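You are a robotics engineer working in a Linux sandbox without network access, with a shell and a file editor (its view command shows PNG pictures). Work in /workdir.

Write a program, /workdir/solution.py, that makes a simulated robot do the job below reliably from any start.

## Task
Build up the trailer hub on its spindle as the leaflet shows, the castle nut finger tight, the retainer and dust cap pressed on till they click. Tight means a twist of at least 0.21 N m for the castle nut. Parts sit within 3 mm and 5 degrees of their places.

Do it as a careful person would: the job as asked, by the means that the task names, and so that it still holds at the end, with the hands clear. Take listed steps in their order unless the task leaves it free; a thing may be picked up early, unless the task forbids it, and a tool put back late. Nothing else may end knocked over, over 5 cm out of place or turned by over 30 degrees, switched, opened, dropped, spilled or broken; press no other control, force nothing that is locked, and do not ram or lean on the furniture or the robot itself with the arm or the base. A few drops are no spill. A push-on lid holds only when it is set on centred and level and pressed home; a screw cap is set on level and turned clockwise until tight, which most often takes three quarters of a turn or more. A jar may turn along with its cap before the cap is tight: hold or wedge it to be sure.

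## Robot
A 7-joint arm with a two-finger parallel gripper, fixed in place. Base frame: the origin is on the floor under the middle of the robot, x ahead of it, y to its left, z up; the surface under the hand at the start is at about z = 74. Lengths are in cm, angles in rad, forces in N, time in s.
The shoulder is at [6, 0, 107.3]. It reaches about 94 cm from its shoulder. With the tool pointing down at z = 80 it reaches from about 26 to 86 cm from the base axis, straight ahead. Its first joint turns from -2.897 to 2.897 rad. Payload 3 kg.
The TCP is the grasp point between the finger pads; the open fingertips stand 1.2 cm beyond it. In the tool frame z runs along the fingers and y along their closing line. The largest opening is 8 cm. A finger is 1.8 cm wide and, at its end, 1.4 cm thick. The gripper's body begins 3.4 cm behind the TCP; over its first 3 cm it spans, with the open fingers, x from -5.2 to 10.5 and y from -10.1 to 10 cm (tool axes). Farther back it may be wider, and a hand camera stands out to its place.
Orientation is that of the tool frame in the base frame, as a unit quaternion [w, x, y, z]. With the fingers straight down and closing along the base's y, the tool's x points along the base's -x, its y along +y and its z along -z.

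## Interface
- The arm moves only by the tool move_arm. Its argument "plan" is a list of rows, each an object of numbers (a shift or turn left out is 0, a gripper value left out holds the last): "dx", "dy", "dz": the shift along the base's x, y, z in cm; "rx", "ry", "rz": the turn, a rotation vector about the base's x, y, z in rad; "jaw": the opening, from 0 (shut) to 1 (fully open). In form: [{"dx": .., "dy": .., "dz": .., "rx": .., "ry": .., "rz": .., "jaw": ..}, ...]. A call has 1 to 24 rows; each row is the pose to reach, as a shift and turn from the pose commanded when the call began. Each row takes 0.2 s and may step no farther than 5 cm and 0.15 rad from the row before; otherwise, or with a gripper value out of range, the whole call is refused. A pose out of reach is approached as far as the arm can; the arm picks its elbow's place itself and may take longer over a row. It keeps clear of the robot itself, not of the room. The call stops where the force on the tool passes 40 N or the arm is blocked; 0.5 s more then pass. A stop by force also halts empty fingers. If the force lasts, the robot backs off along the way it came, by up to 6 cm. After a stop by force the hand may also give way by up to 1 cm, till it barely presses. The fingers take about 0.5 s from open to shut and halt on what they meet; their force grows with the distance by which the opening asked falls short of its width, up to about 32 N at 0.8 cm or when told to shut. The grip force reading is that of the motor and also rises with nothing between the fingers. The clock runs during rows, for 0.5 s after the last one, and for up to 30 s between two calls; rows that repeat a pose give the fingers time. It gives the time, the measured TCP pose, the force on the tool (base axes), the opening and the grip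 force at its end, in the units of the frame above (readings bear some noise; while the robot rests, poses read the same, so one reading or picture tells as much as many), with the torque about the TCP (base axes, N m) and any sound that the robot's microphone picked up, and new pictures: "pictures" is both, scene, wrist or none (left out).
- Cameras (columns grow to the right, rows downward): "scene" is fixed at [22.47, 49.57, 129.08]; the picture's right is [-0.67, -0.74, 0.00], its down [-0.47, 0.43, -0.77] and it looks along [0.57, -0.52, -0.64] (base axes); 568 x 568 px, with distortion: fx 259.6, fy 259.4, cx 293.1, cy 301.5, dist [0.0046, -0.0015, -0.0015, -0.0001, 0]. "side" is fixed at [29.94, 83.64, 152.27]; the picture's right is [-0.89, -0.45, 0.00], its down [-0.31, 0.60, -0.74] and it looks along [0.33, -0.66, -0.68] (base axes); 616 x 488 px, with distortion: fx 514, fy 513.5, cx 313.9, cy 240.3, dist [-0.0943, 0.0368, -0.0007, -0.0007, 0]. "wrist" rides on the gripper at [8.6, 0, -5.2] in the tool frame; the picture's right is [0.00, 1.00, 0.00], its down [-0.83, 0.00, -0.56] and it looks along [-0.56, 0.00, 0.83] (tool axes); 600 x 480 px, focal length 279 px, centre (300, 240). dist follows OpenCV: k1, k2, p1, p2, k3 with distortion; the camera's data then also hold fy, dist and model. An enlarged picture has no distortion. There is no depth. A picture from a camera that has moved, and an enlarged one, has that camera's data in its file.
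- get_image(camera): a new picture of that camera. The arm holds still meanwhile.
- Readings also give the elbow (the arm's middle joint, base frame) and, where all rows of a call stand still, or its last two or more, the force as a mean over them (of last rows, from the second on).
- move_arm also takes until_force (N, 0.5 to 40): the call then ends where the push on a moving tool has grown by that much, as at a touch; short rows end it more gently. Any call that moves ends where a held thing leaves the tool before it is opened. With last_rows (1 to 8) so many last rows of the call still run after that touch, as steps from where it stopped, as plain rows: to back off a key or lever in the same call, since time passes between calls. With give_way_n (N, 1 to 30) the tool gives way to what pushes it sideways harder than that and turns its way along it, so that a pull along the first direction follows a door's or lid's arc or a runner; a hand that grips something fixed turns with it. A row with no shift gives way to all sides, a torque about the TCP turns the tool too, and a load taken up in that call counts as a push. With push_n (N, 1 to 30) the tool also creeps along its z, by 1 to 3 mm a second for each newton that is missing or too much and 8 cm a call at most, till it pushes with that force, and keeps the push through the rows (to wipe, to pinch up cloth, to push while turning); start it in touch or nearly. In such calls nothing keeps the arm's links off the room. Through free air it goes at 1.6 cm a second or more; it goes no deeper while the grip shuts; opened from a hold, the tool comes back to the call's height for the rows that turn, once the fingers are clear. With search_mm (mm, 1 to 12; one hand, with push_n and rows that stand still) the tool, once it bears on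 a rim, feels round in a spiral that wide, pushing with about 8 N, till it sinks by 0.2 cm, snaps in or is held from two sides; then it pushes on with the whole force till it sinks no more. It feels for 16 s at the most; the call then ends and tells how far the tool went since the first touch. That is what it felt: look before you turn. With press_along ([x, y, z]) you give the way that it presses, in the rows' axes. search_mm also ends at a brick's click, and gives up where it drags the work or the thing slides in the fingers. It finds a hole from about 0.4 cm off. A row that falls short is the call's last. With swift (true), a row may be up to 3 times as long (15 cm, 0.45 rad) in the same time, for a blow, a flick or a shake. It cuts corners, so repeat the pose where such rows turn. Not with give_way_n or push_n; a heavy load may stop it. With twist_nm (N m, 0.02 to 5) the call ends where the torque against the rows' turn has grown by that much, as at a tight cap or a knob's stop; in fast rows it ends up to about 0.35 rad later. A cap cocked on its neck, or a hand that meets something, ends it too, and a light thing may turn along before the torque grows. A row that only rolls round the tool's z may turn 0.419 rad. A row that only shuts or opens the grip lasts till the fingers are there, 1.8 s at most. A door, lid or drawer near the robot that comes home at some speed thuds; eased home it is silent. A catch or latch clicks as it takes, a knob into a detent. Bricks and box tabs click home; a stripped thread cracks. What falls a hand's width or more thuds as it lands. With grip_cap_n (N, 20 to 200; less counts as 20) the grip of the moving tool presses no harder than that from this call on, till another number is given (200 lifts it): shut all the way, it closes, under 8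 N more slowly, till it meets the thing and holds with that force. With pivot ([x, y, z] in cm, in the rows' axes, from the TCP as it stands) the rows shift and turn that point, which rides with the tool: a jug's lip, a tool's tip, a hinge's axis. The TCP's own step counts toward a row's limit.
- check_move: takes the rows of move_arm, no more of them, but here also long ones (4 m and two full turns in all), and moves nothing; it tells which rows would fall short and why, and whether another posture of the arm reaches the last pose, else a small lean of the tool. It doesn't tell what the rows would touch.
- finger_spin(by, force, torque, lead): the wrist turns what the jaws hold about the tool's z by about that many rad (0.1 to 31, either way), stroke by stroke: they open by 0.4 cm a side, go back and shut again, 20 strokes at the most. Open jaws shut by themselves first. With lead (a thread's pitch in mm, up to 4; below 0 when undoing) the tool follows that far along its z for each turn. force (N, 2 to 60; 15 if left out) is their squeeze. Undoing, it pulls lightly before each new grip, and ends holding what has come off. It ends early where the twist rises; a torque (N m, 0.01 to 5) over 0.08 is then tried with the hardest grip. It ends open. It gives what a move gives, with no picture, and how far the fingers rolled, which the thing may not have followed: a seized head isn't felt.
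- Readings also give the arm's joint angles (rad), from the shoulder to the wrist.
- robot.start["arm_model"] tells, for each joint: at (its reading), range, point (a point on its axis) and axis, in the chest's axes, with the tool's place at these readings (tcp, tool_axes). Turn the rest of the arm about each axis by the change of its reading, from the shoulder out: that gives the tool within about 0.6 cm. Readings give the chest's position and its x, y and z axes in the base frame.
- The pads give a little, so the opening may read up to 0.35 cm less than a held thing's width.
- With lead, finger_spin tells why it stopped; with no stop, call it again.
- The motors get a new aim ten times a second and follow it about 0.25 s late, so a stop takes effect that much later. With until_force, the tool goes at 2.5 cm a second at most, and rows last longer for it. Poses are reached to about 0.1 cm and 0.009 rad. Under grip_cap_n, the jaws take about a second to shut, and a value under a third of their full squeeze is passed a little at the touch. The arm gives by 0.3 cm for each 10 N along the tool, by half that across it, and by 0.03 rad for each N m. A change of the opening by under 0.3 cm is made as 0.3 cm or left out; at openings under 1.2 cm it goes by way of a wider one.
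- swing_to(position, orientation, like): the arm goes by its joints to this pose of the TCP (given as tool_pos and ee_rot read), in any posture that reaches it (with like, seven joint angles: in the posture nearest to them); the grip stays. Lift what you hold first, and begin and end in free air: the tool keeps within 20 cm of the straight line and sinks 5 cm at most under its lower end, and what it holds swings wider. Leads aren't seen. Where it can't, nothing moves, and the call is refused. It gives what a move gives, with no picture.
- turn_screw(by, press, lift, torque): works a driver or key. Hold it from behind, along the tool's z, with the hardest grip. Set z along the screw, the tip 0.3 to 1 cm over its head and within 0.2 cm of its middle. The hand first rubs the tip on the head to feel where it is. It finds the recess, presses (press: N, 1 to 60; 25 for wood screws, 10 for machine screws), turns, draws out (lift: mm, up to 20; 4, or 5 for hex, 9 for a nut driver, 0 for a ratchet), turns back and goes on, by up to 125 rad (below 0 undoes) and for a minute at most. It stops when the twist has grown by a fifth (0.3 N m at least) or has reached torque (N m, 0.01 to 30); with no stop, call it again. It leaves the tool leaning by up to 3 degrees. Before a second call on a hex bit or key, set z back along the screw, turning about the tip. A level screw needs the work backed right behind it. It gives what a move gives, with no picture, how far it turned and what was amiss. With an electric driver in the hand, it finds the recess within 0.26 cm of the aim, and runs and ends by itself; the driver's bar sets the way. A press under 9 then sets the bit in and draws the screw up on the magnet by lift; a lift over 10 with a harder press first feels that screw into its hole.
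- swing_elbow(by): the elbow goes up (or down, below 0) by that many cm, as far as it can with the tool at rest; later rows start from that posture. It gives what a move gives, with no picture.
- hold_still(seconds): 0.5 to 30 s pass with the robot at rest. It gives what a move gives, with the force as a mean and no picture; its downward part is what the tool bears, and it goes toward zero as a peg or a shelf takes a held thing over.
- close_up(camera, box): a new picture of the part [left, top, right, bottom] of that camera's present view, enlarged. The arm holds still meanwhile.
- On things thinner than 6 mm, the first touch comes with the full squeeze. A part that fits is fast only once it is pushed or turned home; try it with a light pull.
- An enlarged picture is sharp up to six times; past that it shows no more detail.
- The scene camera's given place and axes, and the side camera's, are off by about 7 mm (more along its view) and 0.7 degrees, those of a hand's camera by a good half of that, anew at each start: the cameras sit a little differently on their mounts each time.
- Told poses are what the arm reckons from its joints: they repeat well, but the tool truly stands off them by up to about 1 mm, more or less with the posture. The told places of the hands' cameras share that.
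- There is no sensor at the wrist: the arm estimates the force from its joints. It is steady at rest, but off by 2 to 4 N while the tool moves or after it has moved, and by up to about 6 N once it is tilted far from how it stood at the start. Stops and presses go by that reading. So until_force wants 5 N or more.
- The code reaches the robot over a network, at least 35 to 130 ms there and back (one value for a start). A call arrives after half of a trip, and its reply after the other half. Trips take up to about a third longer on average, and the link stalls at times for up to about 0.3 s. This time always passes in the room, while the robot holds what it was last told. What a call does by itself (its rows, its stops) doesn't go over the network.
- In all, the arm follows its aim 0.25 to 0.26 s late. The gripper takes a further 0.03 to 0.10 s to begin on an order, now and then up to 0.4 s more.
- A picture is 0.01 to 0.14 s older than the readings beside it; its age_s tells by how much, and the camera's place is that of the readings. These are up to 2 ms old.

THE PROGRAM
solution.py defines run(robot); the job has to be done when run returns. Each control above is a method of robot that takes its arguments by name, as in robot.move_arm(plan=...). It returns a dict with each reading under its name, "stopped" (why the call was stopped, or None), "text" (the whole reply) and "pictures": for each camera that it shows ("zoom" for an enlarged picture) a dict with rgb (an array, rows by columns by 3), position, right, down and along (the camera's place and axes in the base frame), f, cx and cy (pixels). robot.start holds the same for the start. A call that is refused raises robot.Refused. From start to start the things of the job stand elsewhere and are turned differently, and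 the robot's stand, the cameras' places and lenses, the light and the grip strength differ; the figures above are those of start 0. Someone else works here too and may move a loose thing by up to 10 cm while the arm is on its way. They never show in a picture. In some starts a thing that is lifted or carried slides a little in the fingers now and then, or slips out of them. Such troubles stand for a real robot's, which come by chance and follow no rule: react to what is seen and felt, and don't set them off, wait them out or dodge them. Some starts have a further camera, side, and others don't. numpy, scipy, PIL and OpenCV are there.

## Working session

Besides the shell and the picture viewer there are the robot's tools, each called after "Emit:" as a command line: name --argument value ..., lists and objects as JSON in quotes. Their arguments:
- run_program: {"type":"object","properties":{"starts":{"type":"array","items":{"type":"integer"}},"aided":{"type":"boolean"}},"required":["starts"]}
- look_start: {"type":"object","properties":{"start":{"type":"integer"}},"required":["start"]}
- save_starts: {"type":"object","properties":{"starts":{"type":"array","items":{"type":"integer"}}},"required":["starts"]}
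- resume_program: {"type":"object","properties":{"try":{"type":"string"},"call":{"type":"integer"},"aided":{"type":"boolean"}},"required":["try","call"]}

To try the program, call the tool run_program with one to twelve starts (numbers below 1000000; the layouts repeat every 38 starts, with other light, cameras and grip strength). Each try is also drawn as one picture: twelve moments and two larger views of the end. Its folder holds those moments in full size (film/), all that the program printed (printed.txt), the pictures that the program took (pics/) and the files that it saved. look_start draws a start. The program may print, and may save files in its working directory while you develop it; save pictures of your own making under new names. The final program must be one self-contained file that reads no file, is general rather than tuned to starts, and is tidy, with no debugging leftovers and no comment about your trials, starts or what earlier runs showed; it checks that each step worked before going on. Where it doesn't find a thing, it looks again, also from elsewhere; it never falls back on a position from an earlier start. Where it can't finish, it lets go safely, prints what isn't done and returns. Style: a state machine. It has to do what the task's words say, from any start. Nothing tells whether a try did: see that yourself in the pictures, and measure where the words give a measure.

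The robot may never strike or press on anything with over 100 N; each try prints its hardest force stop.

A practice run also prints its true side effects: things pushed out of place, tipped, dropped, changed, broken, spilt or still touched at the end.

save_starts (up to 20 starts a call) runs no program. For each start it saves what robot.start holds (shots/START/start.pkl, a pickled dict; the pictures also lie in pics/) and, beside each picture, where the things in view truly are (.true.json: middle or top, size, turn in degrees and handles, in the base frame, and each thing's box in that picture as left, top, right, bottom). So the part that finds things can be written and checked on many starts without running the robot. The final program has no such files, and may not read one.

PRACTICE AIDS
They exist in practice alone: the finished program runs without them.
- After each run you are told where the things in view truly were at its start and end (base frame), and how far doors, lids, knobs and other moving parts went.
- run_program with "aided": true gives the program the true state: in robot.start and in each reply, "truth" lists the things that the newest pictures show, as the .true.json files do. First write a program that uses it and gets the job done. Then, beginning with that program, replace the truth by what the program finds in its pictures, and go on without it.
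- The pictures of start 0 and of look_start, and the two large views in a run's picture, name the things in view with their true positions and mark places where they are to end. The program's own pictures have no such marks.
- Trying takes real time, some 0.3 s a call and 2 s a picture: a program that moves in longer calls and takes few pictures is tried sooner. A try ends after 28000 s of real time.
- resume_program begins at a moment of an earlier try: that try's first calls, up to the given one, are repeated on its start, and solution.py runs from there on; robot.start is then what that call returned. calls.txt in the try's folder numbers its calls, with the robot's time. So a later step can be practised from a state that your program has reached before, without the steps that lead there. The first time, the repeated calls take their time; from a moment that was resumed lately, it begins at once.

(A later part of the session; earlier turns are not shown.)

```bash
cd /workdir && wc -l src/*.py && cat src/a_vision.py
```

```text
  469 src/a_vision.py
  162 src/b_arm.py
  238 src/c_plan.py
  566 src/d_job.py
 1435 total
"""Builds up the trailer hub on its spindle in the leaflet's order.

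The hand camera is calibrated on the spindle. Each part is then found on the bench, gripped,
measured in the fingers, fitted, and measured once more in its place. Lengths are in cm.
"""
from contextlib import suppress
from dataclasses import dataclass, field
from itertools import islice, product

import cv2
import numpy as np
from scipy.ndimage import binary_opening
from scipy.optimize import least_squares
from scipy.spatial.transform import Rotation

BENCH = 74.0
SHOULDER = np.array([6.0, 0.0, 107.3])
ALONG, ACROSS, UP = np.eye(3)
DOWN = np.diag([-1.0, 1.0, -1.0])        # the tool's axes with the fingers straight down
FAINT_MATCH, GOOD_MATCH, SURE_MATCH = 0.35, 0.6, 0.75    # shares of a shape's edges that a picture confirms


def turn(vector):
    return Rotation.from_rotvec(vector).as_matrix()


def unit(vector):
    return vector / np.maximum(np.linalg.norm(vector, axis=-1, keepdims=True), 1e-9)


def heading(angle):
    return np.array([np.cos(angle), np.sin(angle), 0.0])


def at_height(point, z):
    return np.r_[point[:2], z]


def lean_of(axis):
    """The rotation vector that tips the vertical onto this axis."""
    side = np.cross(UP, axis)
    return unit(side) * np.arctan2(np.linalg.norm(side), axis[2])


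def level_distance(a, b):
    return np.linalg.norm((a - b)[..., :2], axis=-1)


def wrap(angle, period=2 * np.pi):
    return (angle + period / 2) % period - period / 2


def ramp(x, low, high):
    return np.clip((x - low) / (high - low), 0, 1)


def span(reach, step):
    count = int(np.ceil(reach / step))
    return np.arange(-count, count + 1) * step


def lattice(*lines):
    """All sums of one vector out of each (direction, reach, step) line."""
    points = np.zeros((1, 3))
    for direction, reach, step in lines:
        points = (points[:, None] + span(reach, step)[:, None] * direction).reshape(-1, 3)
    return points


def level_grid(reach, step):
    return lattice((ALONG, reach, step), (ACROSS, reach, step))


# ---------------------------------------------------------------- shapes

def ring(radius, z, x=0.0, y=0.0, count=64):
    """Points and tangents along a level circle."""
    a = (np.arange(count) + 0.5) * 2 * np.pi / count
    return (np.c_[x + radius * np.cos(a), y + radius * np.sin(a), np.full(count, z)],
            np.c_[-np.sin(a), np.cos(a), np.zeros(count)])


def line(start, end, count):
    start, end = np.array(start, float), np.array(end, float)
    share = (np.arange(count)[:, None] + 0.5) / count
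    return start + share * (end - start), np.tile(unit(end - start), (count, 1))


def outline(corners, z, count):
    return [line([*a, z], [*b, z], count) for a, b in zip(corners, np.roll(corners, -1, 0))]


def lathe(*profile):
    """The inside test of a solid of revolution with this (radius, z) profile."""
    cell = 0.025
    grid = np.zeros((600, 300), np.uint8)
    cv2.fillPoly(grid, [np.round(np.array(profile) / cell).astype(np.int32) + [0, 4]], 1)
    grid = cv2.erode(grid, np.ones((5, 5), np.uint8)) > 0

    def inside(p):
        row = np.clip(p[..., 2] / cell + 4.5, 0, 599).astype(int)
        return grid[row, np.minimum(np.hypot(p[..., 0], p[..., 1]) / cell + 0.5, 299).astype(int)]
    return inside


class Shape:
    """The edges that show from above and from below, and the solid that hides some of them."""

    def __init__(self, edges, profile, inside=None, under_edges=None, period=0.0, tilts=()):
        self.above, self.below = ([np.vstack(column) for column in zip(*side)] for side in (edges, under_edges or edges))
        self.profile, self.inside = np.array(profile, float), inside or lathe(*profile)
        self.radius, self.height = self.profile.max(0)
        self.period = period            # of its turn about the axis; 0 for a round thing
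        self.tilts = tilts              # at which it may come to rest after a fall

    def depth(self, tilt):
        """How far the lowest point lies under the middle."""
        radius, z = self.profile.T
        return (radius * np.sin(tilt) - (z - self.height / 2) * np.cos(tilt)).max()


LEANING = (0.15, 0.33)
OVERTURNED = (np.pi, np.pi - 0.15, np.pi - 0.33)


def round_shape(rings, overturned_rings, profile, tilts):
    """The rings are the (radius, z) of the edges, as it stands upright and as it stands upside down."""
    height = max(z for _, z in profile)
    return Shape([ring(*r) for r in rings], profile, tilts=tilts,
                 under_edges=[ring(radius, height - z) for radius, z in overturned_rings])


def hub_shape():
    edges = [ring(*r) for r in [(2.85, 7.956), (2.786, 8.0), (2.485, 8.0), (2.392, 7.866), (6.189, 2.036)]]
    edges += [ring(0.492, 4.753, x, y, 16) for x, y in product((-3.588, 3.588), repeat=2)]
    under_edges = [ring(*r) for r in [(6.09, 1.2), (6.19, 1.312), (6.19, 2.08), (2.847, 0), (2.512, 0), (2.849, 1.204),
                                      (2.842, 8.0), (1.906, 1.91), (1.395, 2.058)]]
    profile = [(2.4, 0), (2.85, 0), (2.85, 1.2), (6.1, 1.2), (6.2, 1.3), (6.2, 2.05), (2.85, 2.05), (2.85, 8.0), (2.4, 8.0)]
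    return Shape(edges, profile, under_edges=under_edges, period=np.pi / 2, tilts=(2.09, *LEANING))


def nut_shape():
    """A hexagon with a bore, and a small block standing over each flat."""
    normals = np.array([heading(k * np.pi / 3)[:2] for k in range(6)])
    corners = np.array([1.648 * heading((k + 0.5) * np.pi / 3)[:2] for k in range(6)])
    edges = outline(corners, 0.0, 14) + outline(corners, 1.292, 8) + [ring(0.966, z, count=32) for z in (0, 1.292)]
    edges += [line([*corner, 0], [*corner, 1.292], 10) for corner in corners]
    for normal in normals:
        side = 0.316 * np.array([-normal[1], normal[0]])
        for middle in (0.985 * normal, 1.263 * normal):
            edges += [line([*(middle - side), 1.766], [*(middle + side), 1.766], 4)]
            edges += [line([*end, 1.35], [*end, 1.72], 2) for end in (middle - side, middle + side)]

    def inside(p):
        out, z = (p[..., :2] @ normals.T).max(-1), p[..., 2]
        square = (p[..., :2] ** 2).sum(-1)
        body = (out < 1.4) & (square > 1.0) & (z > 0.03) & (z < 1.26)
        return body | (out > 1.0) & (out < 1.245) & (square - out ** 2 < 0.088) & (z > 1.2) & (z < 1.745)
    profile = [(1.43, 0), (1.43, 1.29), (1.26, 1.78)]
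    return Shape(edges, profile, inside, period=np.pi / 3, tilts=(*OVERTURNED, np.pi / 2, *LEANING))


def spindle_shape(with_plate):
    shaft = lathe((0, 3.8), (1.6, 3.8), (1.6, 4.5), (1.25, 4.7), (1.25, 11.3), (0.95, 11.7),
                  (0.95, 12.93), (0.78, 13.11), (0, 13.11))
    edges = [ring(0.777, 13.11), ring(0.943, 12.935), ring(1.25, 11.31), ring(1.6, 4.5)]
    edges += [ring(0.5, 0.81, x, y, 20) for x, y in product((-3.6, 3.6), (-5.6, 5.6))]
    if with_plate:
        edges += outline(np.array([(5, 7), (-5, 7), (-5, -7), (5, -7)]), 0.5, 40)

    def inside(p):
        return shaft(p) | (np.abs(p[..., :2]).max(-1) < 2.5) & (p[..., 2] < 3.8)
    return Shape(edges, [(8.6, 0), (0.78, 13.11)], inside, period=np.pi)


SPINDLE, SPINDLE_AND_PLATE = spindle_shape(False), spindle_shape(True)
HUB, NUT = hub_shape(), nut_shape()
SEAL_FACE = [(2.287, 0.836), (2.226, 0.897), (1.724, 0.897), (1.622, 0.795), (2.284, 0.046), (1.644, 0.085)]
SEAL = round_shape(SEAL_FACE, SEAL_FACE, [(1.63, 0), (2.3, 0), (2.3, 0.9), (1.63, 0.9)], (np.pi / 2, *LEANING))
BEARING_BORE = [(1.418, 1.497), (1.27, 1.345), (1.317, 0.077)]
NARROW_END = [*BEARING_BORE, (1.87, 1.4), (1.73, 1.496), (1.905, 1.23), (2.17, 0.116)]
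WIDE_END = [*BEARING_BORE, (2.187, 1.376), (2.093, 1.493), (1.868, 0.092)]
NARROW_END_UP = round_shape(
    NARROW_END, WIDE_END, [(1.28, 0), (2.2, 0), (2.2, 0.2), (1.88, 1.4), (1.76, 1.5), (1.42, 1.5), (1.28, 1.35)],
    (*OVERTURNED, 1.83, *LEANING))
WIDE_END_UP = round_shape(
    WIDE_END, NARROW_END, [(1.28, 0), (1.88, 0), (2.2, 1.3), (2.2, 1.4), (2.09, 1.5), (1.42, 1.5), (1.28, 1.35)],
    (*OVERTURNED, 1.31, *LEANING))
WASHER_FACE = [(1.893, 0.263), (1.843, 0.3), (1.038, 0.3), (0.975, 0.24), (1.877, 0.03), (0.994, 0.03)]
WASHER = round_shape(WASHER_FACE, WASHER_FACE, [(0.98, 0), (1.9, 0), (1.9, 0.3), (0.98, 0.3)], (*LEANING, 0.55))
RETAINER = round_shape(
    [(1.626, 0.995), (1.58, 1.04), (0.637, 1.04), (0.587, 0.99), (0.597, 0.63), (1.625, 0.05)],
    [(1.626, 0.99), (1.46, 0.99), (1.346, 0.869), (1.351, 0.435), (0.588, 0.381), (1.625, 0.05)],
    [(1.35, 0), (1.63, 0), (1.63, 1.04), (0.6, 1.04), (0.6, 0.63), (1.35, 0.63)], (*OVERTURNED, np.pi / 2, *LEANING))
CAP = round_shape(
    [(2.239, 3.14), (2.588, 0.804), (2.33, 0.802)],
    [(2.041, 3.207), (2.248, 3.206), (2.357, 3.077), (2.359, 2.615), (2.591, 2.606), (2.341, 0.315)],
    [(2.0, 0), (2.2, 0), (2.33, 0.15), (2.33, 0.6), (2.59, 0.6), (2.59, 0.8), (2.33, 0.8), (2.33, 2.88),
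     (2.24, 3.14), (0, 3.2), (0, 2.9), (2.0, 2.9)], (*OVERTURNED, 1.69, *LEANING))


@dataclass
class Pose:
    """Where a shape stands: the middle of its foot, its axes, and how well the picture agreed."""
    foot: np.ndarray
    axes: np.ndarray = field(default_factory=lambda: np.eye(3))
    match: float = 0.0

    @property
    def axis(self):
        return self.axes[:, 2]

    @property
    def tilt(self):
        return np.arccos(np.clip(self.axis[2], -1, 1))

    @property
    def yaw(self):
        return np.arctan2(self.axes[1, 0], self.axes[0, 0])

    def place(self, points):
        return self.foot + points @ self.axes.T

    def local(self, points):
        return (points - self.foot) @ np.linalg.inv(self.axes).T

    def middle(self, shape):
        return self.foot + self.axis * shape.height / 2

    def moved(self, shape, move):
        """Shifted by move[:3], and turned by move[3:] about the shape's middle."""
        return pose_about(shape, self.middle(shape) + move[:3], turn(move[3:]) @ self.axes)


def pose_about(shape, middle, axes):
    return Pose(middle - axes[:, 2] * shape.height / 2, axes)


def poses_at_tilt(shape, middle, tilt):
    """The shape tilted that far in all directions, and turned about its own axis where that shows."""
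    level, lying = np.sin(tilt) < 0.01, np.sin(tilt) > 0.8
    directions = np.linspace(0, 2 * np.pi, 1 if level else int(25 * shape.radius) if lying else 12, endpoint=False)
    spin_step = min(0.12, 0.35 / shape.radius) if level else 0.4
    spins = [0.0] if lying or not shape.period else np.arange(0, shape.period, spin_step)
    return [pose_about(shape, middle, turn(direction * UP) @ turn(tilt * ACROSS) @ turn(spin * UP))
            for direction, spin in product(directions, spins)]


def best_of(poses):
    return max(poses, key=lambda pose: pose.match, default=Pose(np.zeros(3)))


# ---------------------------------------------------------------- pictures

class View:
    """One picture of the hand camera. mount is the camera's shift and turn off its told place."""

    def __init__(self, picture, mount):
        self.rgb, self.f, self.mount = picture["rgb"], picture["f"], mount
        self.centre = np.array([picture["cx"], picture["cy"]]) - 0.5
        u, _, vt = np.linalg.svd(np.array([picture["right"], picture["down"], picture["along"]], float).T)
        self.told = np.array(picture["position"], float), u @ vt
        self.size = np.array(self.rgb.shape[1::-1])
        self.tone = cv2.GaussianBlur(np.sqrt(self.rgb.astype(np.float32) / 255), (0, 0), 1.1)
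        self.known_edge_maps = {}

    def camera(self, mount=None):
        mount = self.mount if mount is None else mount
        origin, axes = self.told
        return origin + axes @ mount[:3], axes @ turn(mount[3:])

    def project(self, points, mount=None):
        origin, axes = self.camera(mount)
        p = (points - origin) @ axes
        return self.centre + self.f * p[..., :2] / np.maximum(p[..., 2:], 1e-3)

    def scale(self, point):
        """Pixels per cm at that point."""
        origin, axes = self.camera()
        return self.f / max((point - origin) @ axes[:, 2], 1.0)

    def holds(self, pixels, border=3):
        return ((pixels > border) & (pixels < self.size - 1 - border)).all(-1)

    def visible(self, shape, pose, hiders=()):
        """Points and tangents of the shape's edges that this camera can see, and each point's share in them.
        Points that fall together in the picture count as one; a shape that is mostly hidden counts less."""
        origin = self.camera()[0]
        points, tangents = shape.above if pose.local(origin)[2] > shape.height / 2 else shape.below
        placed = pose.place(points)
        steps = np.r_[np.arange(0.1, 3, 0.08), np.arange(3, 15, 0.2)]
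        rays = placed[:, None] + steps[:, None] * unit(origin - placed)[:, None]
        pixels, facing = self.project(placed), ~shape.inside(pose.local(rays)).any(1)
        seen = facing & self.holds(pixels)
        for inside, where in hiders:
            seen[seen] = ~inside(where.local(rays[seen])).any(1)
        shares = 1 / (np.abs(pixels[seen, None] - pixels[seen]).max(-1) < 3).sum(1)
        return points[seen], tangents[seen], shares / max(shares.sum(), 30) * min(2 * seen.sum() / facing.sum(), 1)

    def normals(self, pose, points, tangents):
        pixels = self.project(pose.place(points))
        along = unit(self.project(pose.place(points + 0.01 * tangents)) - pixels)
        return pixels, along[:, ::-1] * [1, -1]

    def edges(self, pixels, normals, reach):
        """For each pixel the offset along its normal to a nearby edge, and whether there is one."""
        offsets = span(reach + 1, 0.5)
        profile = 0
        for side in (-1.5, 0, 1.5):
            at = pixels[:, None] + side * normals[:, None, ::-1] * [1, -1] + offsets[:, None] * normals[:, None]
            profile = profile + cv2.remap(self.tone, at.astype(np.float32), None, cv2.INTER_LINEAR,
                                          borderMode=cv2.BORDER_REPLICATE) / 3
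        slope = np.linalg.norm(profile[:, 2:] - profile[:, :-2], axis=2)
        before, here, after, offsets = slope[:, :-2], slope[:, 1:-1], slope[:, 2:], offsets[2:-2]
        peaks = (here >= before) & (here >= after) & (here > 0.006)
        score = peaks * np.sqrt(here) * np.exp(-(offsets / reach) ** 2)
        best = np.arange(len(pixels)), score.argmax(1)
        bend = np.minimum(before[best] - 2 * here[best] + after[best], -1e-6)
        return offsets[best[1]] + 0.25 * (before[best] - after[best]) / bend, peaks[best]

    def edge_maps(self, blur):
        """How clearly an edge runs through each pixel, for each of 12 directions of its normal."""
        if blur in self.known_edge_maps:
            return self.known_edge_maps[blur]
        tone = cv2.GaussianBlur(self.tone, (0, 0), blur)
        gx, gy = (cv2.Sobel(tone, cv2.CV_32F, *order, scale=blur / 8) for order in ((1, 0), (0, 1)))
        xx, yy, xy = (gx * gx).sum(2), (gy * gy).sum(2), (gx * gy).sum(2)
        maps = []
        for a in np.arange(12) * np.pi / 12:
            across = np.maximum(xx * np.cos(a) ** 2 + yy * np.sin(a) ** 2 + xy * np.sin(2 * a), 0)
            edge = np.maximum(np.sqrt(across) - 2 * np.sqrt(np.maximum(xx + yy - across, 0)), 0)
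            maps.append(edge / (edge + 0.02))
        return self.known_edge_maps.setdefault(blur, np.array(maps, np.float32))

    def colours(self):
        """How much each pixel looks like each material, judged against the bench's own green."""
        log = np.log(cv2.GaussianBlur(self.rgb.astype(np.float32), (0, 0), 0.7) + 8)
        bench = log[..., 1] - log[..., ::2].max(-1) > 0.06
        log = log - np.median(log[bench] if bench.any() else log[0], axis=0)
        red, blue, light = log[..., 0] - log[..., 1], log[..., 2] - log[..., 1], log[..., 1]
        dark = ramp(-light, 0.45, 0.7) * ramp(-red, -0.35, -0.25)
        green = ramp(-np.hypot(red, blue), -0.13, -0.06)
        return {"green": green * (1 - dark), "dark": dark, "other": 1 - green,
                "red": ramp(red, 0.33, 0.5) * ramp(blue, -0.2, -0.1),
                "blue": ramp(blue - red, 0.3, 0.7),
                "brass": ramp(-blue, 0.3, 0.45) * ramp(red, 0.15, 0.3),
                "wood": ramp(red - blue, 0.2, 0.35) * ramp(red, 0.15, 0.3),
                "steel": ramp(red, 0.07, 0.14) * ramp(-red, -0.45, -0.35) * ramp(blue, -0.05, 0.05) * (1 - dark)}

    def sample(self, image, points):
        """The image's values at a grid of points in the room."""
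        return cv2.remap(image.astype(np.float32), self.project(points).astype(np.float32), None, cv2.INTER_LINEAR)


def search(view, shape, poses, shifts, hiders, blur):
    """Yields these poses, each with all these shifts, beginning with the one whose edges show best."""
    maps, scores = view.edge_maps(blur), np.zeros((len(poses), len(shifts)))
    for pose, row in zip(poses, scores):
        points, tangents, shares = view.visible(shape, pose, hiders)
        if len(points) < 20:
            continue
        every = len(points) * len(shifts) // 600000 + 1
        points, tangents = points[::every], tangents[::every]
        normals = view.normals(pose, points, tangents)[1]
        bins = np.round(np.arctan2(normals[:, 1], normals[:, 0]) * 12 / np.pi).astype(int) % 12
        shifted = np.clip(view.project(pose.place(points) + shifts[:, None]) + 0.5, 0, view.size - 1).astype(int)
        row[:] = maps[bins, shifted[..., 1], shifted[..., 0]] @ shares[::every] * every
    while scores.max() > 0:
        which, shift = np.unravel_index(scores.argmax(), scores.shape)
        yield Pose(poses[which].foot + shifts[shift], poses[which].axes, scores.max())
        scores[:, np.linalg.norm(shifts - shifts[shift], axis=1) < 0.15] = 0


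def refine(view, shape, pose, ways, hiders, reaches):
    """Fits the pose to the edges in the view. ways has a row for each way in which it may move."""
    x = np.zeros(len(ways))

    def pose_at(x):
        return pose.moved(shape, x @ ways)

    def misfit(x):
        return ((view.project(pose_at(x).place(points[found])) - targets[found]) * normals[found]).sum(1)

    for reach in reaches:
        points, tangents, shares = view.visible(shape, pose_at(x), hiders)
        if len(points) < 20:
            return Pose(pose.foot, pose.axes)
        pixels, normals = view.normals(pose_at(x), points, tangents)
        offsets, found = view.edges(pixels, normals, reach)
        targets = pixels + offsets[:, None] * normals
        for _ in range(3):
            error = misfit(x)
            slopes = np.array([misfit(x + 1e-3 * step) - error for step in np.eye(len(x))]).T / 1e-3
            weighted = slopes.T * (0.5 / (1 + (error / (0.35 * reach)) ** 2))
            x = x - np.linalg.solve(weighted @ slopes + np.eye(len(x)), weighted @ error + x)
    result = pose_at(x)
    found[found] = np.abs(misfit(x)) < max(1.2, 0.028 * view.scale(result.foot))
    result.match = shares @ binary_opening(found, np.ones(3))
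    return result


def locate(view, shape, poses, shifts, ways, hiders=(), blur=2.0, reaches=(6, 4, 3, 2.5, 2, 2), starts=4):
    """The pose that fits the view best, refined from the most promising starts.
    A middling fit may have caught on the wrong edges, so the poses close to it are searched as well."""
    best = best_of([])
    for _ in range(2):
        for start in islice(search(view, shape, poses, shifts, hiders, blur), starts):
            best = best_of([best, refine(view, shape, start, ways, hiders, reaches)])
            if best.match > SURE_MATCH:
                return best
        if best.match < FAINT_MATCH:
            break
        turns = lattice(*[(unit(way), 0.08, 0.04) for way in ways[:, 3:] if np.linalg.norm(way) > 0.025])
        poses = [best.moved(shape, np.r_[0, 0, 0, rotation]) for rotation in turns]
        shifts = lattice(*[(unit(way), 0.24, 0.06) for way in ways[:, :3] if np.linalg.norm(way) > 0.07])
        blur, reaches = 1.5, reaches[2:]
    return best


def freedom(x=0.0, y=0.0, z=0.0, rx=0.0, ry=0.0, rz=0.0, axes=np.eye(3)):
    """Ways for refine: shifts along and turns about the given axes, each of the size to be expected."""
    rows = np.diag([x, y, z, rx, ry, rz]) @ np.kron(np.eye(2), axes.T)
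    return rows[np.abs(rows).sum(1) > 0]


# Each look is a list of bands round a thing's axis: material, height, inner and outer radius,
# and the shares of that material between which the band goes from unlike to like the thing.
LOOKS = {
    "spindle": [("dark", 0.8, 2.0, 5.2, 0.2, 1.0), ("green", 0.8, 8.5, 9.5, 0.1, 1.0)],
    "seal": [("red", 0.7, 1.7, 2.2, 0.1, 0.9), ("red", 0.5, 0, 0.8, 1.0, 0.0), ("green", 0.4, 3.2, 3.8, 0.0, 0.9)],
    "retainer": [("blue", 0.7, 0.7, 1.55, 0.1, 0.95), ("green", 0.5, 2.5, 3.1, 0.0, 0.9)],
    "washer": [("brass", 1.5, 1.1, 1.7, 0.1, 1.0), ("green", 0.5, 5.5, 6.5, 0.1, 0.8)],
    "hub": [("steel", 2.0, 3.0, 5.8, 0.2, 0.9), ("green", 1.5, 7.2, 8.2, 0.2, 0.8)],
    "nut": [("dark", 0.9, 0, 1.5, 0.2, 0.95), ("green", 0.9, 2.8, 3.4, 0.3, 0.95)],
    "cap": [("steel", 3.3, 0, 1.9, 0.4, 1.0), ("green", 2.5, 3.9, 4.6, 0.3, 0.95)],
    "bearing": [("other", 1.5, 1.45, 1.95, 0.4, 1.0), ("other", 1.5, 0, 0.9, 1.3, 0.2),
                ("red", 1.2, 1.4, 2.2, 0.6, 0.1), ("green", 0.7, 3.2, 3.8, 0.3, 0.95)],
}
CELL = 0.25
FINGER_ROW = 335                         # the open fingers cover the wide picture below this row


class BenchMap:
    """A wide picture laid out on a level grid at the bench's height."""

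    def __init__(self, view):
        origin, axes = view.camera()
        middle, side = origin + axes[:, 2] * (BENCH - origin[2]) / axes[2, 2], span(55.0, CELL)
        self.grid = np.stack(np.broadcast_arrays(middle[0] + side[:, None], middle[1] + side, BENCH), -1)
        pixels = view.project(self.grid)
        self.seen = view.holds(pixels) & (pixels[..., 1] < FINGER_ROW)
        self.view, self.colours = view, view.colours()

    def share(self, material, z, inner, outer):
        """For each cell, the share of that material in a band round it."""
        radius = np.hypot(*np.meshgrid(span(outer, CELL), span(outer, CELL)))
        band = ((radius >= inner) & (radius <= outer)).astype(np.float32)
        return cv2.filter2D(self.view.sample(self.colours[material], self.grid + z * UP), -1, band / band.sum())

    def places(self, look, allowed=True, count=3):
        """The places that resemble the look most, as (score, foot)."""
        score = np.prod([ramp(self.share(*band[:4]), *band[4:]) for band in LOOKS[look]], axis=0)
        score = cv2.GaussianBlur(score * (self.seen & allowed), (0, 0), 1.5)
        found = []
        while len(found) < count and score.max() > 0.15:
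            foot = self.grid.reshape(-1, 3)[score.argmax()]
            found.append((score.max(), foot))
            score[level_distance(self.grid, foot) < LOOKS[look][-1][3]] = 0
        return found
```

```bash
cd /workdir && cat src/b_arm.py src/c_plan.py
```

```text
# ---------------------------------------------------------------- arm and camera

ROLL_MIDDLE, ROLL_REACH = 0.78, 2.6      # the yaws that the wrist allows, counted from the arm's bearing
TIP = 1.2                                # the fingertips stand this far beyond the TCP


class Interrupted(Exception):
    """A move through free air didn't get to its end."""


def bearing(point):
    return np.arctan2(point[..., 1], point[..., 0] - SHOULDER[0])


def tool_axes(yaw, tilt=0.0):
    """The fingers point down; a tilt above 0 lowers the camera's side of the hand."""
    return turn(yaw * UP) @ turn(-tilt * ACROSS) @ DOWN


def attitude(position, axes):
    """The tool's lean about x and y and its yaw, the yaw counted the way the wrist gets there."""
    lean = lean_of(-axes[:, 2])
    across = turn(-lean) @ axes[:, 1]
    middle = bearing(position) + ROLL_MIDDLE
    return lean + UP * (middle + wrap(np.arctan2(-across[0], across[1]) - middle))


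def axes_of(attitude):
    return turn(attitude * [1, 1, 0]) @ tool_axes(attitude[2])


class Arm:
    """Moves the tool to poses in the base frame and keeps the newest readings."""

    def __init__(self, robot):
        self.robot = robot
        self.sounds, self.lost_hold = "", False
        self.read(robot.start)

    def read(self, reply, aim=None):
        """Takes in a reply. aim is the commanded position and attitude, if the call ran as planned.
        Rows count from the commanded pose, so that is followed here, evened out against the readings."""
        self.position, self.opening = np.array(reply["tool_pos"], float), reply["opening"]
        self.orientation, self.joints = reply["ee_rot"], np.array(reply["joint angles"], float)
        self.axes = Rotation.from_quat(np.roll(self.orientation, -1)).as_matrix()
        self.sounds += str(reply.get("heard") or "")
        self.lost_hold |= "left the tool" in (reply["stopped"] or "")
        reached = np.r_[self.position, attitude(self.position, self.axes)]
        if aim is None or reply["stopped"] or np.abs(reached - aim).max() > 0.35:
            self.aim, self.readings = reached, 1
        else:
            self.readings = min(self.readings + 1, 5)
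            self.aim = aim + (reached - aim) / self.readings
        return reply

    @property
    def pose(self):
        return Pose(self.position, self.axes)

    @property
    def heard_click(self):
        return "snap" in self.sounds or "click" in self.sounds

    def jaws(self, opening):
        self.read(self.robot.move_arm(plan=[{"jaw": float(np.clip(opening / 8, 0, 1))}]), self.aim)

    def push(self, force):
        """Presses along the fingers, giving way to the sides."""
        self.read(self.robot.move_arm(plan=[{}] * 8, push_n=force, give_way_n=3))

    def spin(self, way, torque, lead):
        """Screws what is held on (way 1) or off (way -1) by some turns. Tells what stopped it, or None."""
        return self.read(self.robot.finger_spin(by=31 * way, force=15, torque=torque, lead=lead * way))["stopped"]

    def take_posture(self, joints):
        """Swings the arm into the posture nearest to these joint angles; the tool ends where it is now."""
        with suppress(self.robot.Refused):
            self.read(self.robot.swing_to(position=self.position.tolist(), orientation=self.orientation, like=joints.tolist()))

    def follow(self, aims, **options):
        """Runs through these positions and attitudes in one call. Tells what stopped it, or None."""
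        plan = []
        for aim in aims:
            rotation = Rotation.from_matrix(axes_of(aim[3:]) @ axes_of(self.aim[3:]).T).as_rotvec()
            row = np.r_[aim[:3] - self.aim[:3], rotation]
            plan.append(dict(zip(("dx", "dy", "dz", "rx", "ry", "rz"), map(float, row))))
        return self.read(self.robot.move_arm(plan=plan, **options), aims[-1])["stopped"]

    def move(self, position, axes=None, step=4.5, settle=0, **options):
        """Goes straight to the pose. Tells what stopped it on the way, or None."""
        goal = np.r_[position, attitude(position, axes_of(self.aim[3:]) if axes is None else axes)]
        for _ in range(12):
            way = goal - self.aim
            count = int(max(np.linalg.norm(way[:3]) / step, (np.linalg.norm(way[3:5]) + abs(way[5])) / 0.14)) + 1
            aims = [self.aim + way * k / count for k in range(1, count + 1)]
            if count <= 20:
                return self.follow(aims + [goal] * settle, **options)
            stopped = self.follow(aims[:20], **options)
            if stopped:
                return stopped
        return "the arm doesn't get on"

    def go(self, position, axes=None, **options):
        stopped = self.move(position, axes, **options)
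        if stopped or np.linalg.norm(self.position - position) > 1.0:
            raise Interrupted(stopped or "the pose is out of reach")

    def rise(self, height):
        if self.position[2] < height - 0.5:
            self.go(at_height(self.aim, height), step=3.0)

    def travel(self, position, axes, height):
        """Goes to the pose, crossing the bench no lower than that height."""
        self.rise(height)
        if position[2] < height - 0.5:
            self.go(at_height(position, height), axes)
        self.go(position, axes, settle=2)

    def feel_down(self, position, axes=None, force=6.0, step=0.25):
        """Goes down slowly till it touches something. Tells how far above the goal it ended."""
        self.move(position, axes, step, until_force=force)
        return self.position[2] - position[2]


class Eye:
    """The hand camera."""

    def __init__(self, arm):
        self.arm, self.mount = arm, np.zeros(6)
        self.first_pose, self.first = arm.pose, self.wide()

    def wide(self):
        return View(self.arm.robot.get_image(camera="wrist")["pictures"]["wrist"], self.mount)

    def close(self, shape, pose, margin):
        """An enlarged picture of the shape and that many cm round it."""
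        points = self.first_pose.place(self.arm.pose.local(pose.place(shape.above[0])))
        pixels, size = self.first.project(points), self.first.size
        extent = np.ptp(pixels, axis=0) + 2 * margin * self.first.scale(points.mean(0))
        box = np.round(size * np.clip((extent / size).max(), 1 / 6, 0.9) / 20) * 20
        box = np.round(size * box[0] / size[0])
        corner = np.clip(np.round((pixels.min(0) + pixels.max(0) - box) / 2), 0, size - box)
        reply = self.arm.robot.close_up(camera="wrist", box=[int(v) for v in (*corner, *(corner + box))])
        return View(reply["pictures"]["zoom"], self.mount)

    def calibrate(self, sightings):
        """Sets the camera's mount so that all sightings, each (view, points, pixels), show one spindle,
        and gives that spindle."""
        def spindle_at(x):
            return Pose(at_height(x[6:8], BENCH), turn(x[8] * UP))

        def misfit(x):
            errors = [(view.project(spindle_at(x).place(points), x[:6]) - pixels).ravel() / np.sqrt(len(points))
                      for view, _, points, pixels in sightings]
            return np.concatenate([*errors, x[:3] / 0.4, x[3:6] / 0.007])

        last = sightings[-1][1]
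        x = least_squares(misfit, np.r_[self.mount, last.foot[:2], last.yaw], x_scale="jac").x
        self.mount[:] = x[:6]
        return spindle_at(x)


# ---------------------------------------------------------------- the parts and the room for the hand

@dataclass(eq=False)
class Part:
    name: str
    look: str
    shape: Shape
    width: float                         # between the fingers
    grip: float                          # height of the TCP over its foot
    seat: float                          # height of its foot over the bench once it is fitted
    touch: float                         # and where it first bears when it is lowered
    fitting: str = "slip"                # "slip", "screw" or "press"
    squash: float = 0.0                  # a soft part is squeezed by just this much

    @property
    def opening(self):
        """Of the fingers round it."""
        return min(self.width + 2.0, 8.0)

    def lies_alike(self, one, other):
        """Whether a grasp for one of these poses suits the other."""
        spin = wrap(one.yaw - other.yaw, self.shape.period) if self.shape.period and one.tilt < 0.1 else 0
        shift = np.linalg.norm(one.middle(self.shape) - other.middle(self.shape))
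        return shift < 0.7 and np.linalg.norm(one.axis - other.axis) < 0.15 and abs(spin) < 0.15

    def columns(self, pose):
        """Upright cylinders (x, y, radius, top) that enclose the part."""
        x, y, z = pose.middle(self.shape)
        if self.shape is HUB:
            return [(x, y, radius, pose.foot[2] + top) for radius, top in ((6.2, 2.0), (5.7, 4.8), (2.85, 8.0))]
        return [(x, y, 4.6 if on_rest(self, pose) else self.shape.radius, z + self.shape.depth(np.pi - pose.tilt))]


PARTS = [Part("grease seal", "seal", SEAL, 4.6, 1.35, 3.8, 3.8, squash=1.1),
         Part("inner bearing", "bearing", NARROW_END_UP, 4.4, 1.0, 4.7, 4.7),
         Part("wheel hub", "hub", HUB, 5.7, 6.3, 4.35, 4.35),
         Part("outer bearing", "bearing", WIDE_END_UP, 4.4, 1.8, 10.2, 10.2),
         Part("spindle washer", "washer", WASHER, 3.8, 0.95, 11.7, 11.7),
         Part("castle nut", "nut", NUT, 2.9, 1.8, 12.0, 13.0, "screw"),
         Part("nut retainer", "retainer", RETAINER, 3.3, 1.35, 13.5, 13.8, "press"),
         Part("dust cap", "cap", CAP, 4.7, 2.4, 11.77, 12.22, "press")]
WHEEL_HUB, NUT_RETAINER, DUST_CAP = PARTS[2], PARTS[6], PARTS[7]
PLATE_HEIGHT, FLANGE_HEIGHT = 0.5, 2.0
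REST_HEIGHT = 1.6                        # of the wooden rail that the washer lies on
ARM_LENGTH = 71.94                       # from the shoulder to the wrist, stretched
LEAFLET_SLOPE = np.radians(28)
GRASP_TILTS = (0, 0.12, 0.22, 0.33, 0.42, 0.5, 0.58, -0.12, -0.22, -0.33, -0.44, -0.55, -0.66, -0.78, -0.9, -1.0)
RELEASE_TILTS = np.linspace(-1.0, 0.5, 76)


def on_rest(part, pose):
    return part.shape is WASHER and abs(pose.foot[2] - BENCH - REST_HEIGHT) < 0.4 and pose.tilt < 0.1


def rail_yaw(view, washer):
    """The direction in which the wooden rest under the washer is longest."""
    offsets = level_grid(5.0, 0.2)
    wood = view.sample(view.colours()["wood"], (washer.foot - REST_HEIGHT / 2 * UP + offsets)[None])[0]
    wood *= np.linalg.norm(offsets, axis=1) < 5.0
    if wood.sum() < 50:
        return 0.0
    spread = np.cov(offsets[:, :2].T, aweights=wood)
    return 0.5 * np.arctan2(2 * spread[0, 1], spread[0, 0] - spread[1, 1])


def box_points(x, y, z, spacing=1.6):
    sides = [np.linspace(low, high, int(np.ceil((high - low) / spacing)) + 1) for low, high in (x, y, z)]
    return np.array(list(product(*sides)))


HAND_BODY = np.vstack([box_points((-3.2, 3.2), (-10.1, 10.1), (-3.4, -3.4)),
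                       box_points((-5.2, -5.2), (-10.1, 10.1), (-4.2, -4.2)),
                       box_points((-5.2, 3.2), (-10.1, 10.1), (-11, -5.9), 2.9),
                       box_points((4.8, 8.0), (-3.5, 3.5), (-3.4, -3.4)),
                       box_points((9.8, 9.8), (-3.5, 3.5), (-4.9, -4.9)),
                       box_points((6, 11.5), (-3.5, 3.5), (-11, -6.8), 3.0)])


def finger_points(opening):
    inner = opening / 2
    finger = np.vstack([box_points((-0.9, 0.9), (inner, inner + 1.5), (-1.0, TIP), 2.2),
                        box_points((-1.0, 1.0), (inner, inner + 3.2), (-2.2, -2.2), 2.0)])
    return np.vstack([finger, finger * [1, -1, 1]])


def hand_depth(tilt):
    """How far the fingertips, or at a steep tilt the hand's body, reach under the TCP."""
    sine, cosine = np.abs(np.sin(tilt)), np.cos(tilt)
    return np.maximum(TIP * cosine + 0.9 * sine, np.where(tilt < 0, 5.15 * sine - 4.4 * cosine, 9.75 * sine - 5.05 * cosine))


def wrist_of(positions, axes):
    """Where the wrist's middle is for each pose of the tool."""
    along = axes[:, :, 2]
    knuckle = positions - 20.7 * along
    out = knuckle - SHOULDER
    return knuckle - 8.8 * unit(out - (out * along).sum(1, keepdims=True) * along)


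def within_reach(positions, axes):
    """For each pose of the tool, whether the arm's length and the wrist's roll and bend allow it."""
    roll = np.arctan2(-axes[:, 0, 1], axes[:, 1, 1]) - bearing(positions)
    stretch = np.linalg.norm(wrist_of(positions, axes) - SHOULDER, axis=1)
    outward = np.arcsin((unit((positions - SHOULDER) * [1, 1, 0]) * axes[:, :, 2]).sum(1))
    return ((np.abs(wrap(roll - ROLL_MIDDLE)) < ROLL_REACH) & (stretch < ARM_LENGTH - 0.2)
            & (outward < 0.013 * level_distance(positions, SHOULDER) - 0.14))


@dataclass
class Surroundings:
    columns: list                        # the things on the bench, as upright cylinders
    leaflet: Pose
    failed: list                         # poses of the tool that came to nothing

    def room(self, positions, axes, opening):
        """For each pose of the tool, the least distance of hand and forearm from the things on the bench."""
        fingers = finger_points(opening)
        tool_points = np.vstack([fingers, HAND_BODY, np.outer([-13, -18, -23], UP)])
        wrist = wrist_of(positions, axes)
        back = unit(SHOULDER - wrist)
        left = unit(np.cross(axes[:, :, 2], back))
        forearm = [wrist + along * back + side * left for along in (0, 5, 10, 15, 20) for side in (-0.5, 3.5, 7.5)]
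        points = np.concatenate([positions[:, None] + np.einsum("nij,kj->nki", axes, tool_points),
                                 np.stack(forearm, 1)], 1).astype(np.float32)
        radii = np.r_[np.zeros(len(tool_points) - 3), np.full(3, 5.0), np.full(len(forearm), 5.3)]
        ahead, aside, above = np.moveaxis(self.leaflet.local(points), -1, 0)
        gaps = np.maximum(above * np.sin(LEAFLET_SLOPE) - ahead * np.cos(LEAFLET_SLOPE), np.abs(aside) - 30)
        gaps[:, len(fingers):] = np.minimum(gaps, above + 1.0)[:, len(fingers):]
        for x, y, radius, top in self.columns:
            out, over = np.hypot(points[..., 0] - x, points[..., 1] - y) - radius, points[..., 2] - top
            gaps = np.minimum(gaps, np.where((out > 0) & (over > 0), np.hypot(out, over), np.maximum(out, over)))
        return (gaps - radii).min(1)

    def cost(self, positions, axes, opening):
        """For each pose of the tool, what speaks against it: little room, or an earlier failure like it."""
        room = self.room(positions, axes, opening)
        cost = 2 * np.maximum(2 - room, 0) + 12 * np.maximum(0.7 - room, 0)
        for pose in self.failed:
            unlike = ((positions - pose.foot) ** 2).sum(1) / 16 + 4 * ((axes - pose.axes) ** 2).sum((1, 2))
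            cost = cost + 6 * np.exp(-unlike)
        return cost


@dataclass
class Grasp:
    axes: np.ndarray
    shift: np.ndarray                    # of the TCP from the part's middle
    direct: bool                         # the part can go straight on to the spindle in this grasp
    cost: float

    def tool_pose(self, part, place):
        return Pose(place.middle(part.shape) + self.shift, self.axes)


def closing_directions(part, pose):
    """A yaw of the tool that suits the part, and the period after which another does (0: all do)."""
    if np.sin(pose.tilt) > 0.1:
        return np.arctan2(pose.axis[1], pose.axis[0]), np.pi
    if on_rest(part, pose):
        return pose.yaw, np.pi
    if part.shape.period:
        return pose.yaw + np.pi / 2, part.shape.period
    return bearing(pose.foot), 0.0


def plan_grasp(part, pose, surroundings, floor=BENCH):
    """The grasp that reaches the part with room to spare and lets the hand stand it most nearly upright,
    or None. The TCP stays above the floor."""
    shape, middle = part.shape, pose.middle(part.shape)
    support = middle[2] - shape.depth(pose.tilt)
    facing, period = closing_directions(part, pose)
    yaws, tilts, shorts = np.array(list(product(facing + np.arange(24) * np.pi / 12, GRASP_TILTS, (0, 0.4, 0.8, 1.2)))).T
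    sine, cosine = np.abs(np.sin(tilts)), np.cos(tilts)
    askew = np.abs(wrap(yaws - facing, period)) if period else 0 * yaws
    able = ((shorts == 0) | (tilts != 0) & (shorts < TIP * sine + 0.9 * cosine - 0.45)) & (askew < 0.3)
    widest = shape.profile[shape.profile[:, 0] > shape.radius - 0.01]
    if max(pose.place(np.array([0, 0, z]))[2] for z in widest[:, 1]) < support + 0.45 and not on_rest(part, pose):
        able &= shorts == 0              # only the lowest corner of a tilted finger meets such a low rim
        shorts = TIP * sine - 0.65 * cosine
    ahead = np.c_[np.cos(yaws), np.sin(yaws), 0 * yaws]
    anchor = pose.place(part.grip * UP) if pose.tilt < 0.1 or shape is HUB else middle
    positions = anchor - (shorts * np.sign(tilts))[:, None] * ahead
    lowest = BENCH + hand_depth(tilts) if on_rest(part, pose) else support + hand_depth(tilts) - 0.2
    positions[:, 2] = np.maximum(max(anchor[2], floor), lowest)
    axes = np.array([tool_axes(yaw, tilt) for yaw, tilt in zip(yaws, tilts)])
    able &= within_reach(positions, axes)
    if not able.any():
        return None
    lean = np.arctan2(ahead @ pose.axis, pose.axis[2])
    left_over = np.abs(wrap((lean + tilts)[:, None] - RELEASE_TILTS)).min(1)
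    cost = (2 * (tilts != 0) + 4 * np.abs(tilts) + 3 * np.maximum(shorts, 0) + 5 * askew + 12 * left_over
            + 0.3 * np.abs(wrap(yaws - bearing(middle))) + 999 * ~able)
    cost[able] += surroundings.cost(positions[able], axes[able], part.opening)
    best = cost.argmin()
    direct = tilts[best] == 0 and pose.tilt < 0.1 and (askew[best] < 0.1 or shape is not NUT)
    return Grasp(axes[best], positions[best] - middle, direct, cost[best])


def plan_set_down(part, held, start, chart, surroundings):
    """The tool's pose that stands the held part as upright as it can on a free spot within easy reach, or None."""
    shape = part.shape
    tilt = max(RELEASE_TILTS, key=lambda tilt: (tool_axes(0, tilt) @ held.axis)[2])
    standing = Pose(tool_axes(0, tilt) @ held.foot, tool_axes(0, tilt) @ held.axes)
    height = max(shape.depth(standing.tilt) - standing.middle(shape)[2], hand_depth(tilt))
    radius = level_distance(chart.grid, SHOULDER)
    free = (chart.share("green", 0, 0, shape.radius + 3) > 0.97) & chart.seen & (radius > 42) & (radius < 72)
    spots = chart.grid[::10, ::10][free[::10, ::10]] + height * UP
    if tilt < -0.6:
        spots = spots[np.abs(level_distance(spots, SHOULDER) - 52) < 4]
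    if not len(spots):
        return None
    gaps = [level_distance(spots, np.array([x, y, 0])) - size - shape.radius - (11 if top > BENCH + 4 else 5)
            for x, y, size, top in surroundings.columns]
    gaps.append(-surroundings.leaflet.local(spots)[:, 0] - shape.radius - 12)
    spot_costs = 0.05 * level_distance(spots, start.foot) + np.maximum(-np.min(gaps, axis=0), 0)
    chosen, rolls = np.array(list(product(np.argsort(spot_costs)[:40], range(-3, 7)))).T
    positions = spots[chosen]
    axes = np.array([tool_axes(bearing(spot) + roll * np.pi / 6, tilt) for spot, roll in zip(positions, rolls)])
    cost = (spot_costs[chosen] + (0.1 + abs(tilt)) * np.abs(rolls) + 999 * ~within_reach(positions, axes)
            + surroundings.cost(positions, axes, part.opening))
    return Pose(positions[cost.argmin()], axes[cost.argmin()]) if cost.min() < 999 else None


def plan_tipping(hub, surroundings):
    """The path and axes of the shut fingers that push the lying hub's flange back over its rim, or None."""
    ahead = unit(hub.axis * [1, 1, 0])
    rim = at_height(hub.place(FLANGE_HEIGHT * UP) + HUB.radius * np.cos(hub.tilt) * ahead, BENCH)
    path = [rim + 2 * HUB.radius * (np.sin(angle) * ahead + np.cos(angle) * UP) + 0.9 * ahead - 0.3 * UP
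            for angle in np.linspace(hub.tilt - np.pi / 2, -0.4, 16)]
    path = np.array([path[0] + 2 * ahead, *path])
    outward, options = np.cross(heading(bearing(rim)), UP), []
    for yaw, lean in product(np.arctan2(ahead[1], ahead[0]) + np.array([0, np.pi]), (0, 0.15, 0.3, 0.45, 0.6)):
        axes = np.tile(turn(lean * outward) @ tool_axes(yaw), (len(path), 1, 1))
        if within_reach(path, axes).all():
            options.append((4 * lean + surroundings.cost(path, axes, 0).max(), axes[0]))
    return (path, min(options, key=lambda option: option[0])[1]) if options else None
```

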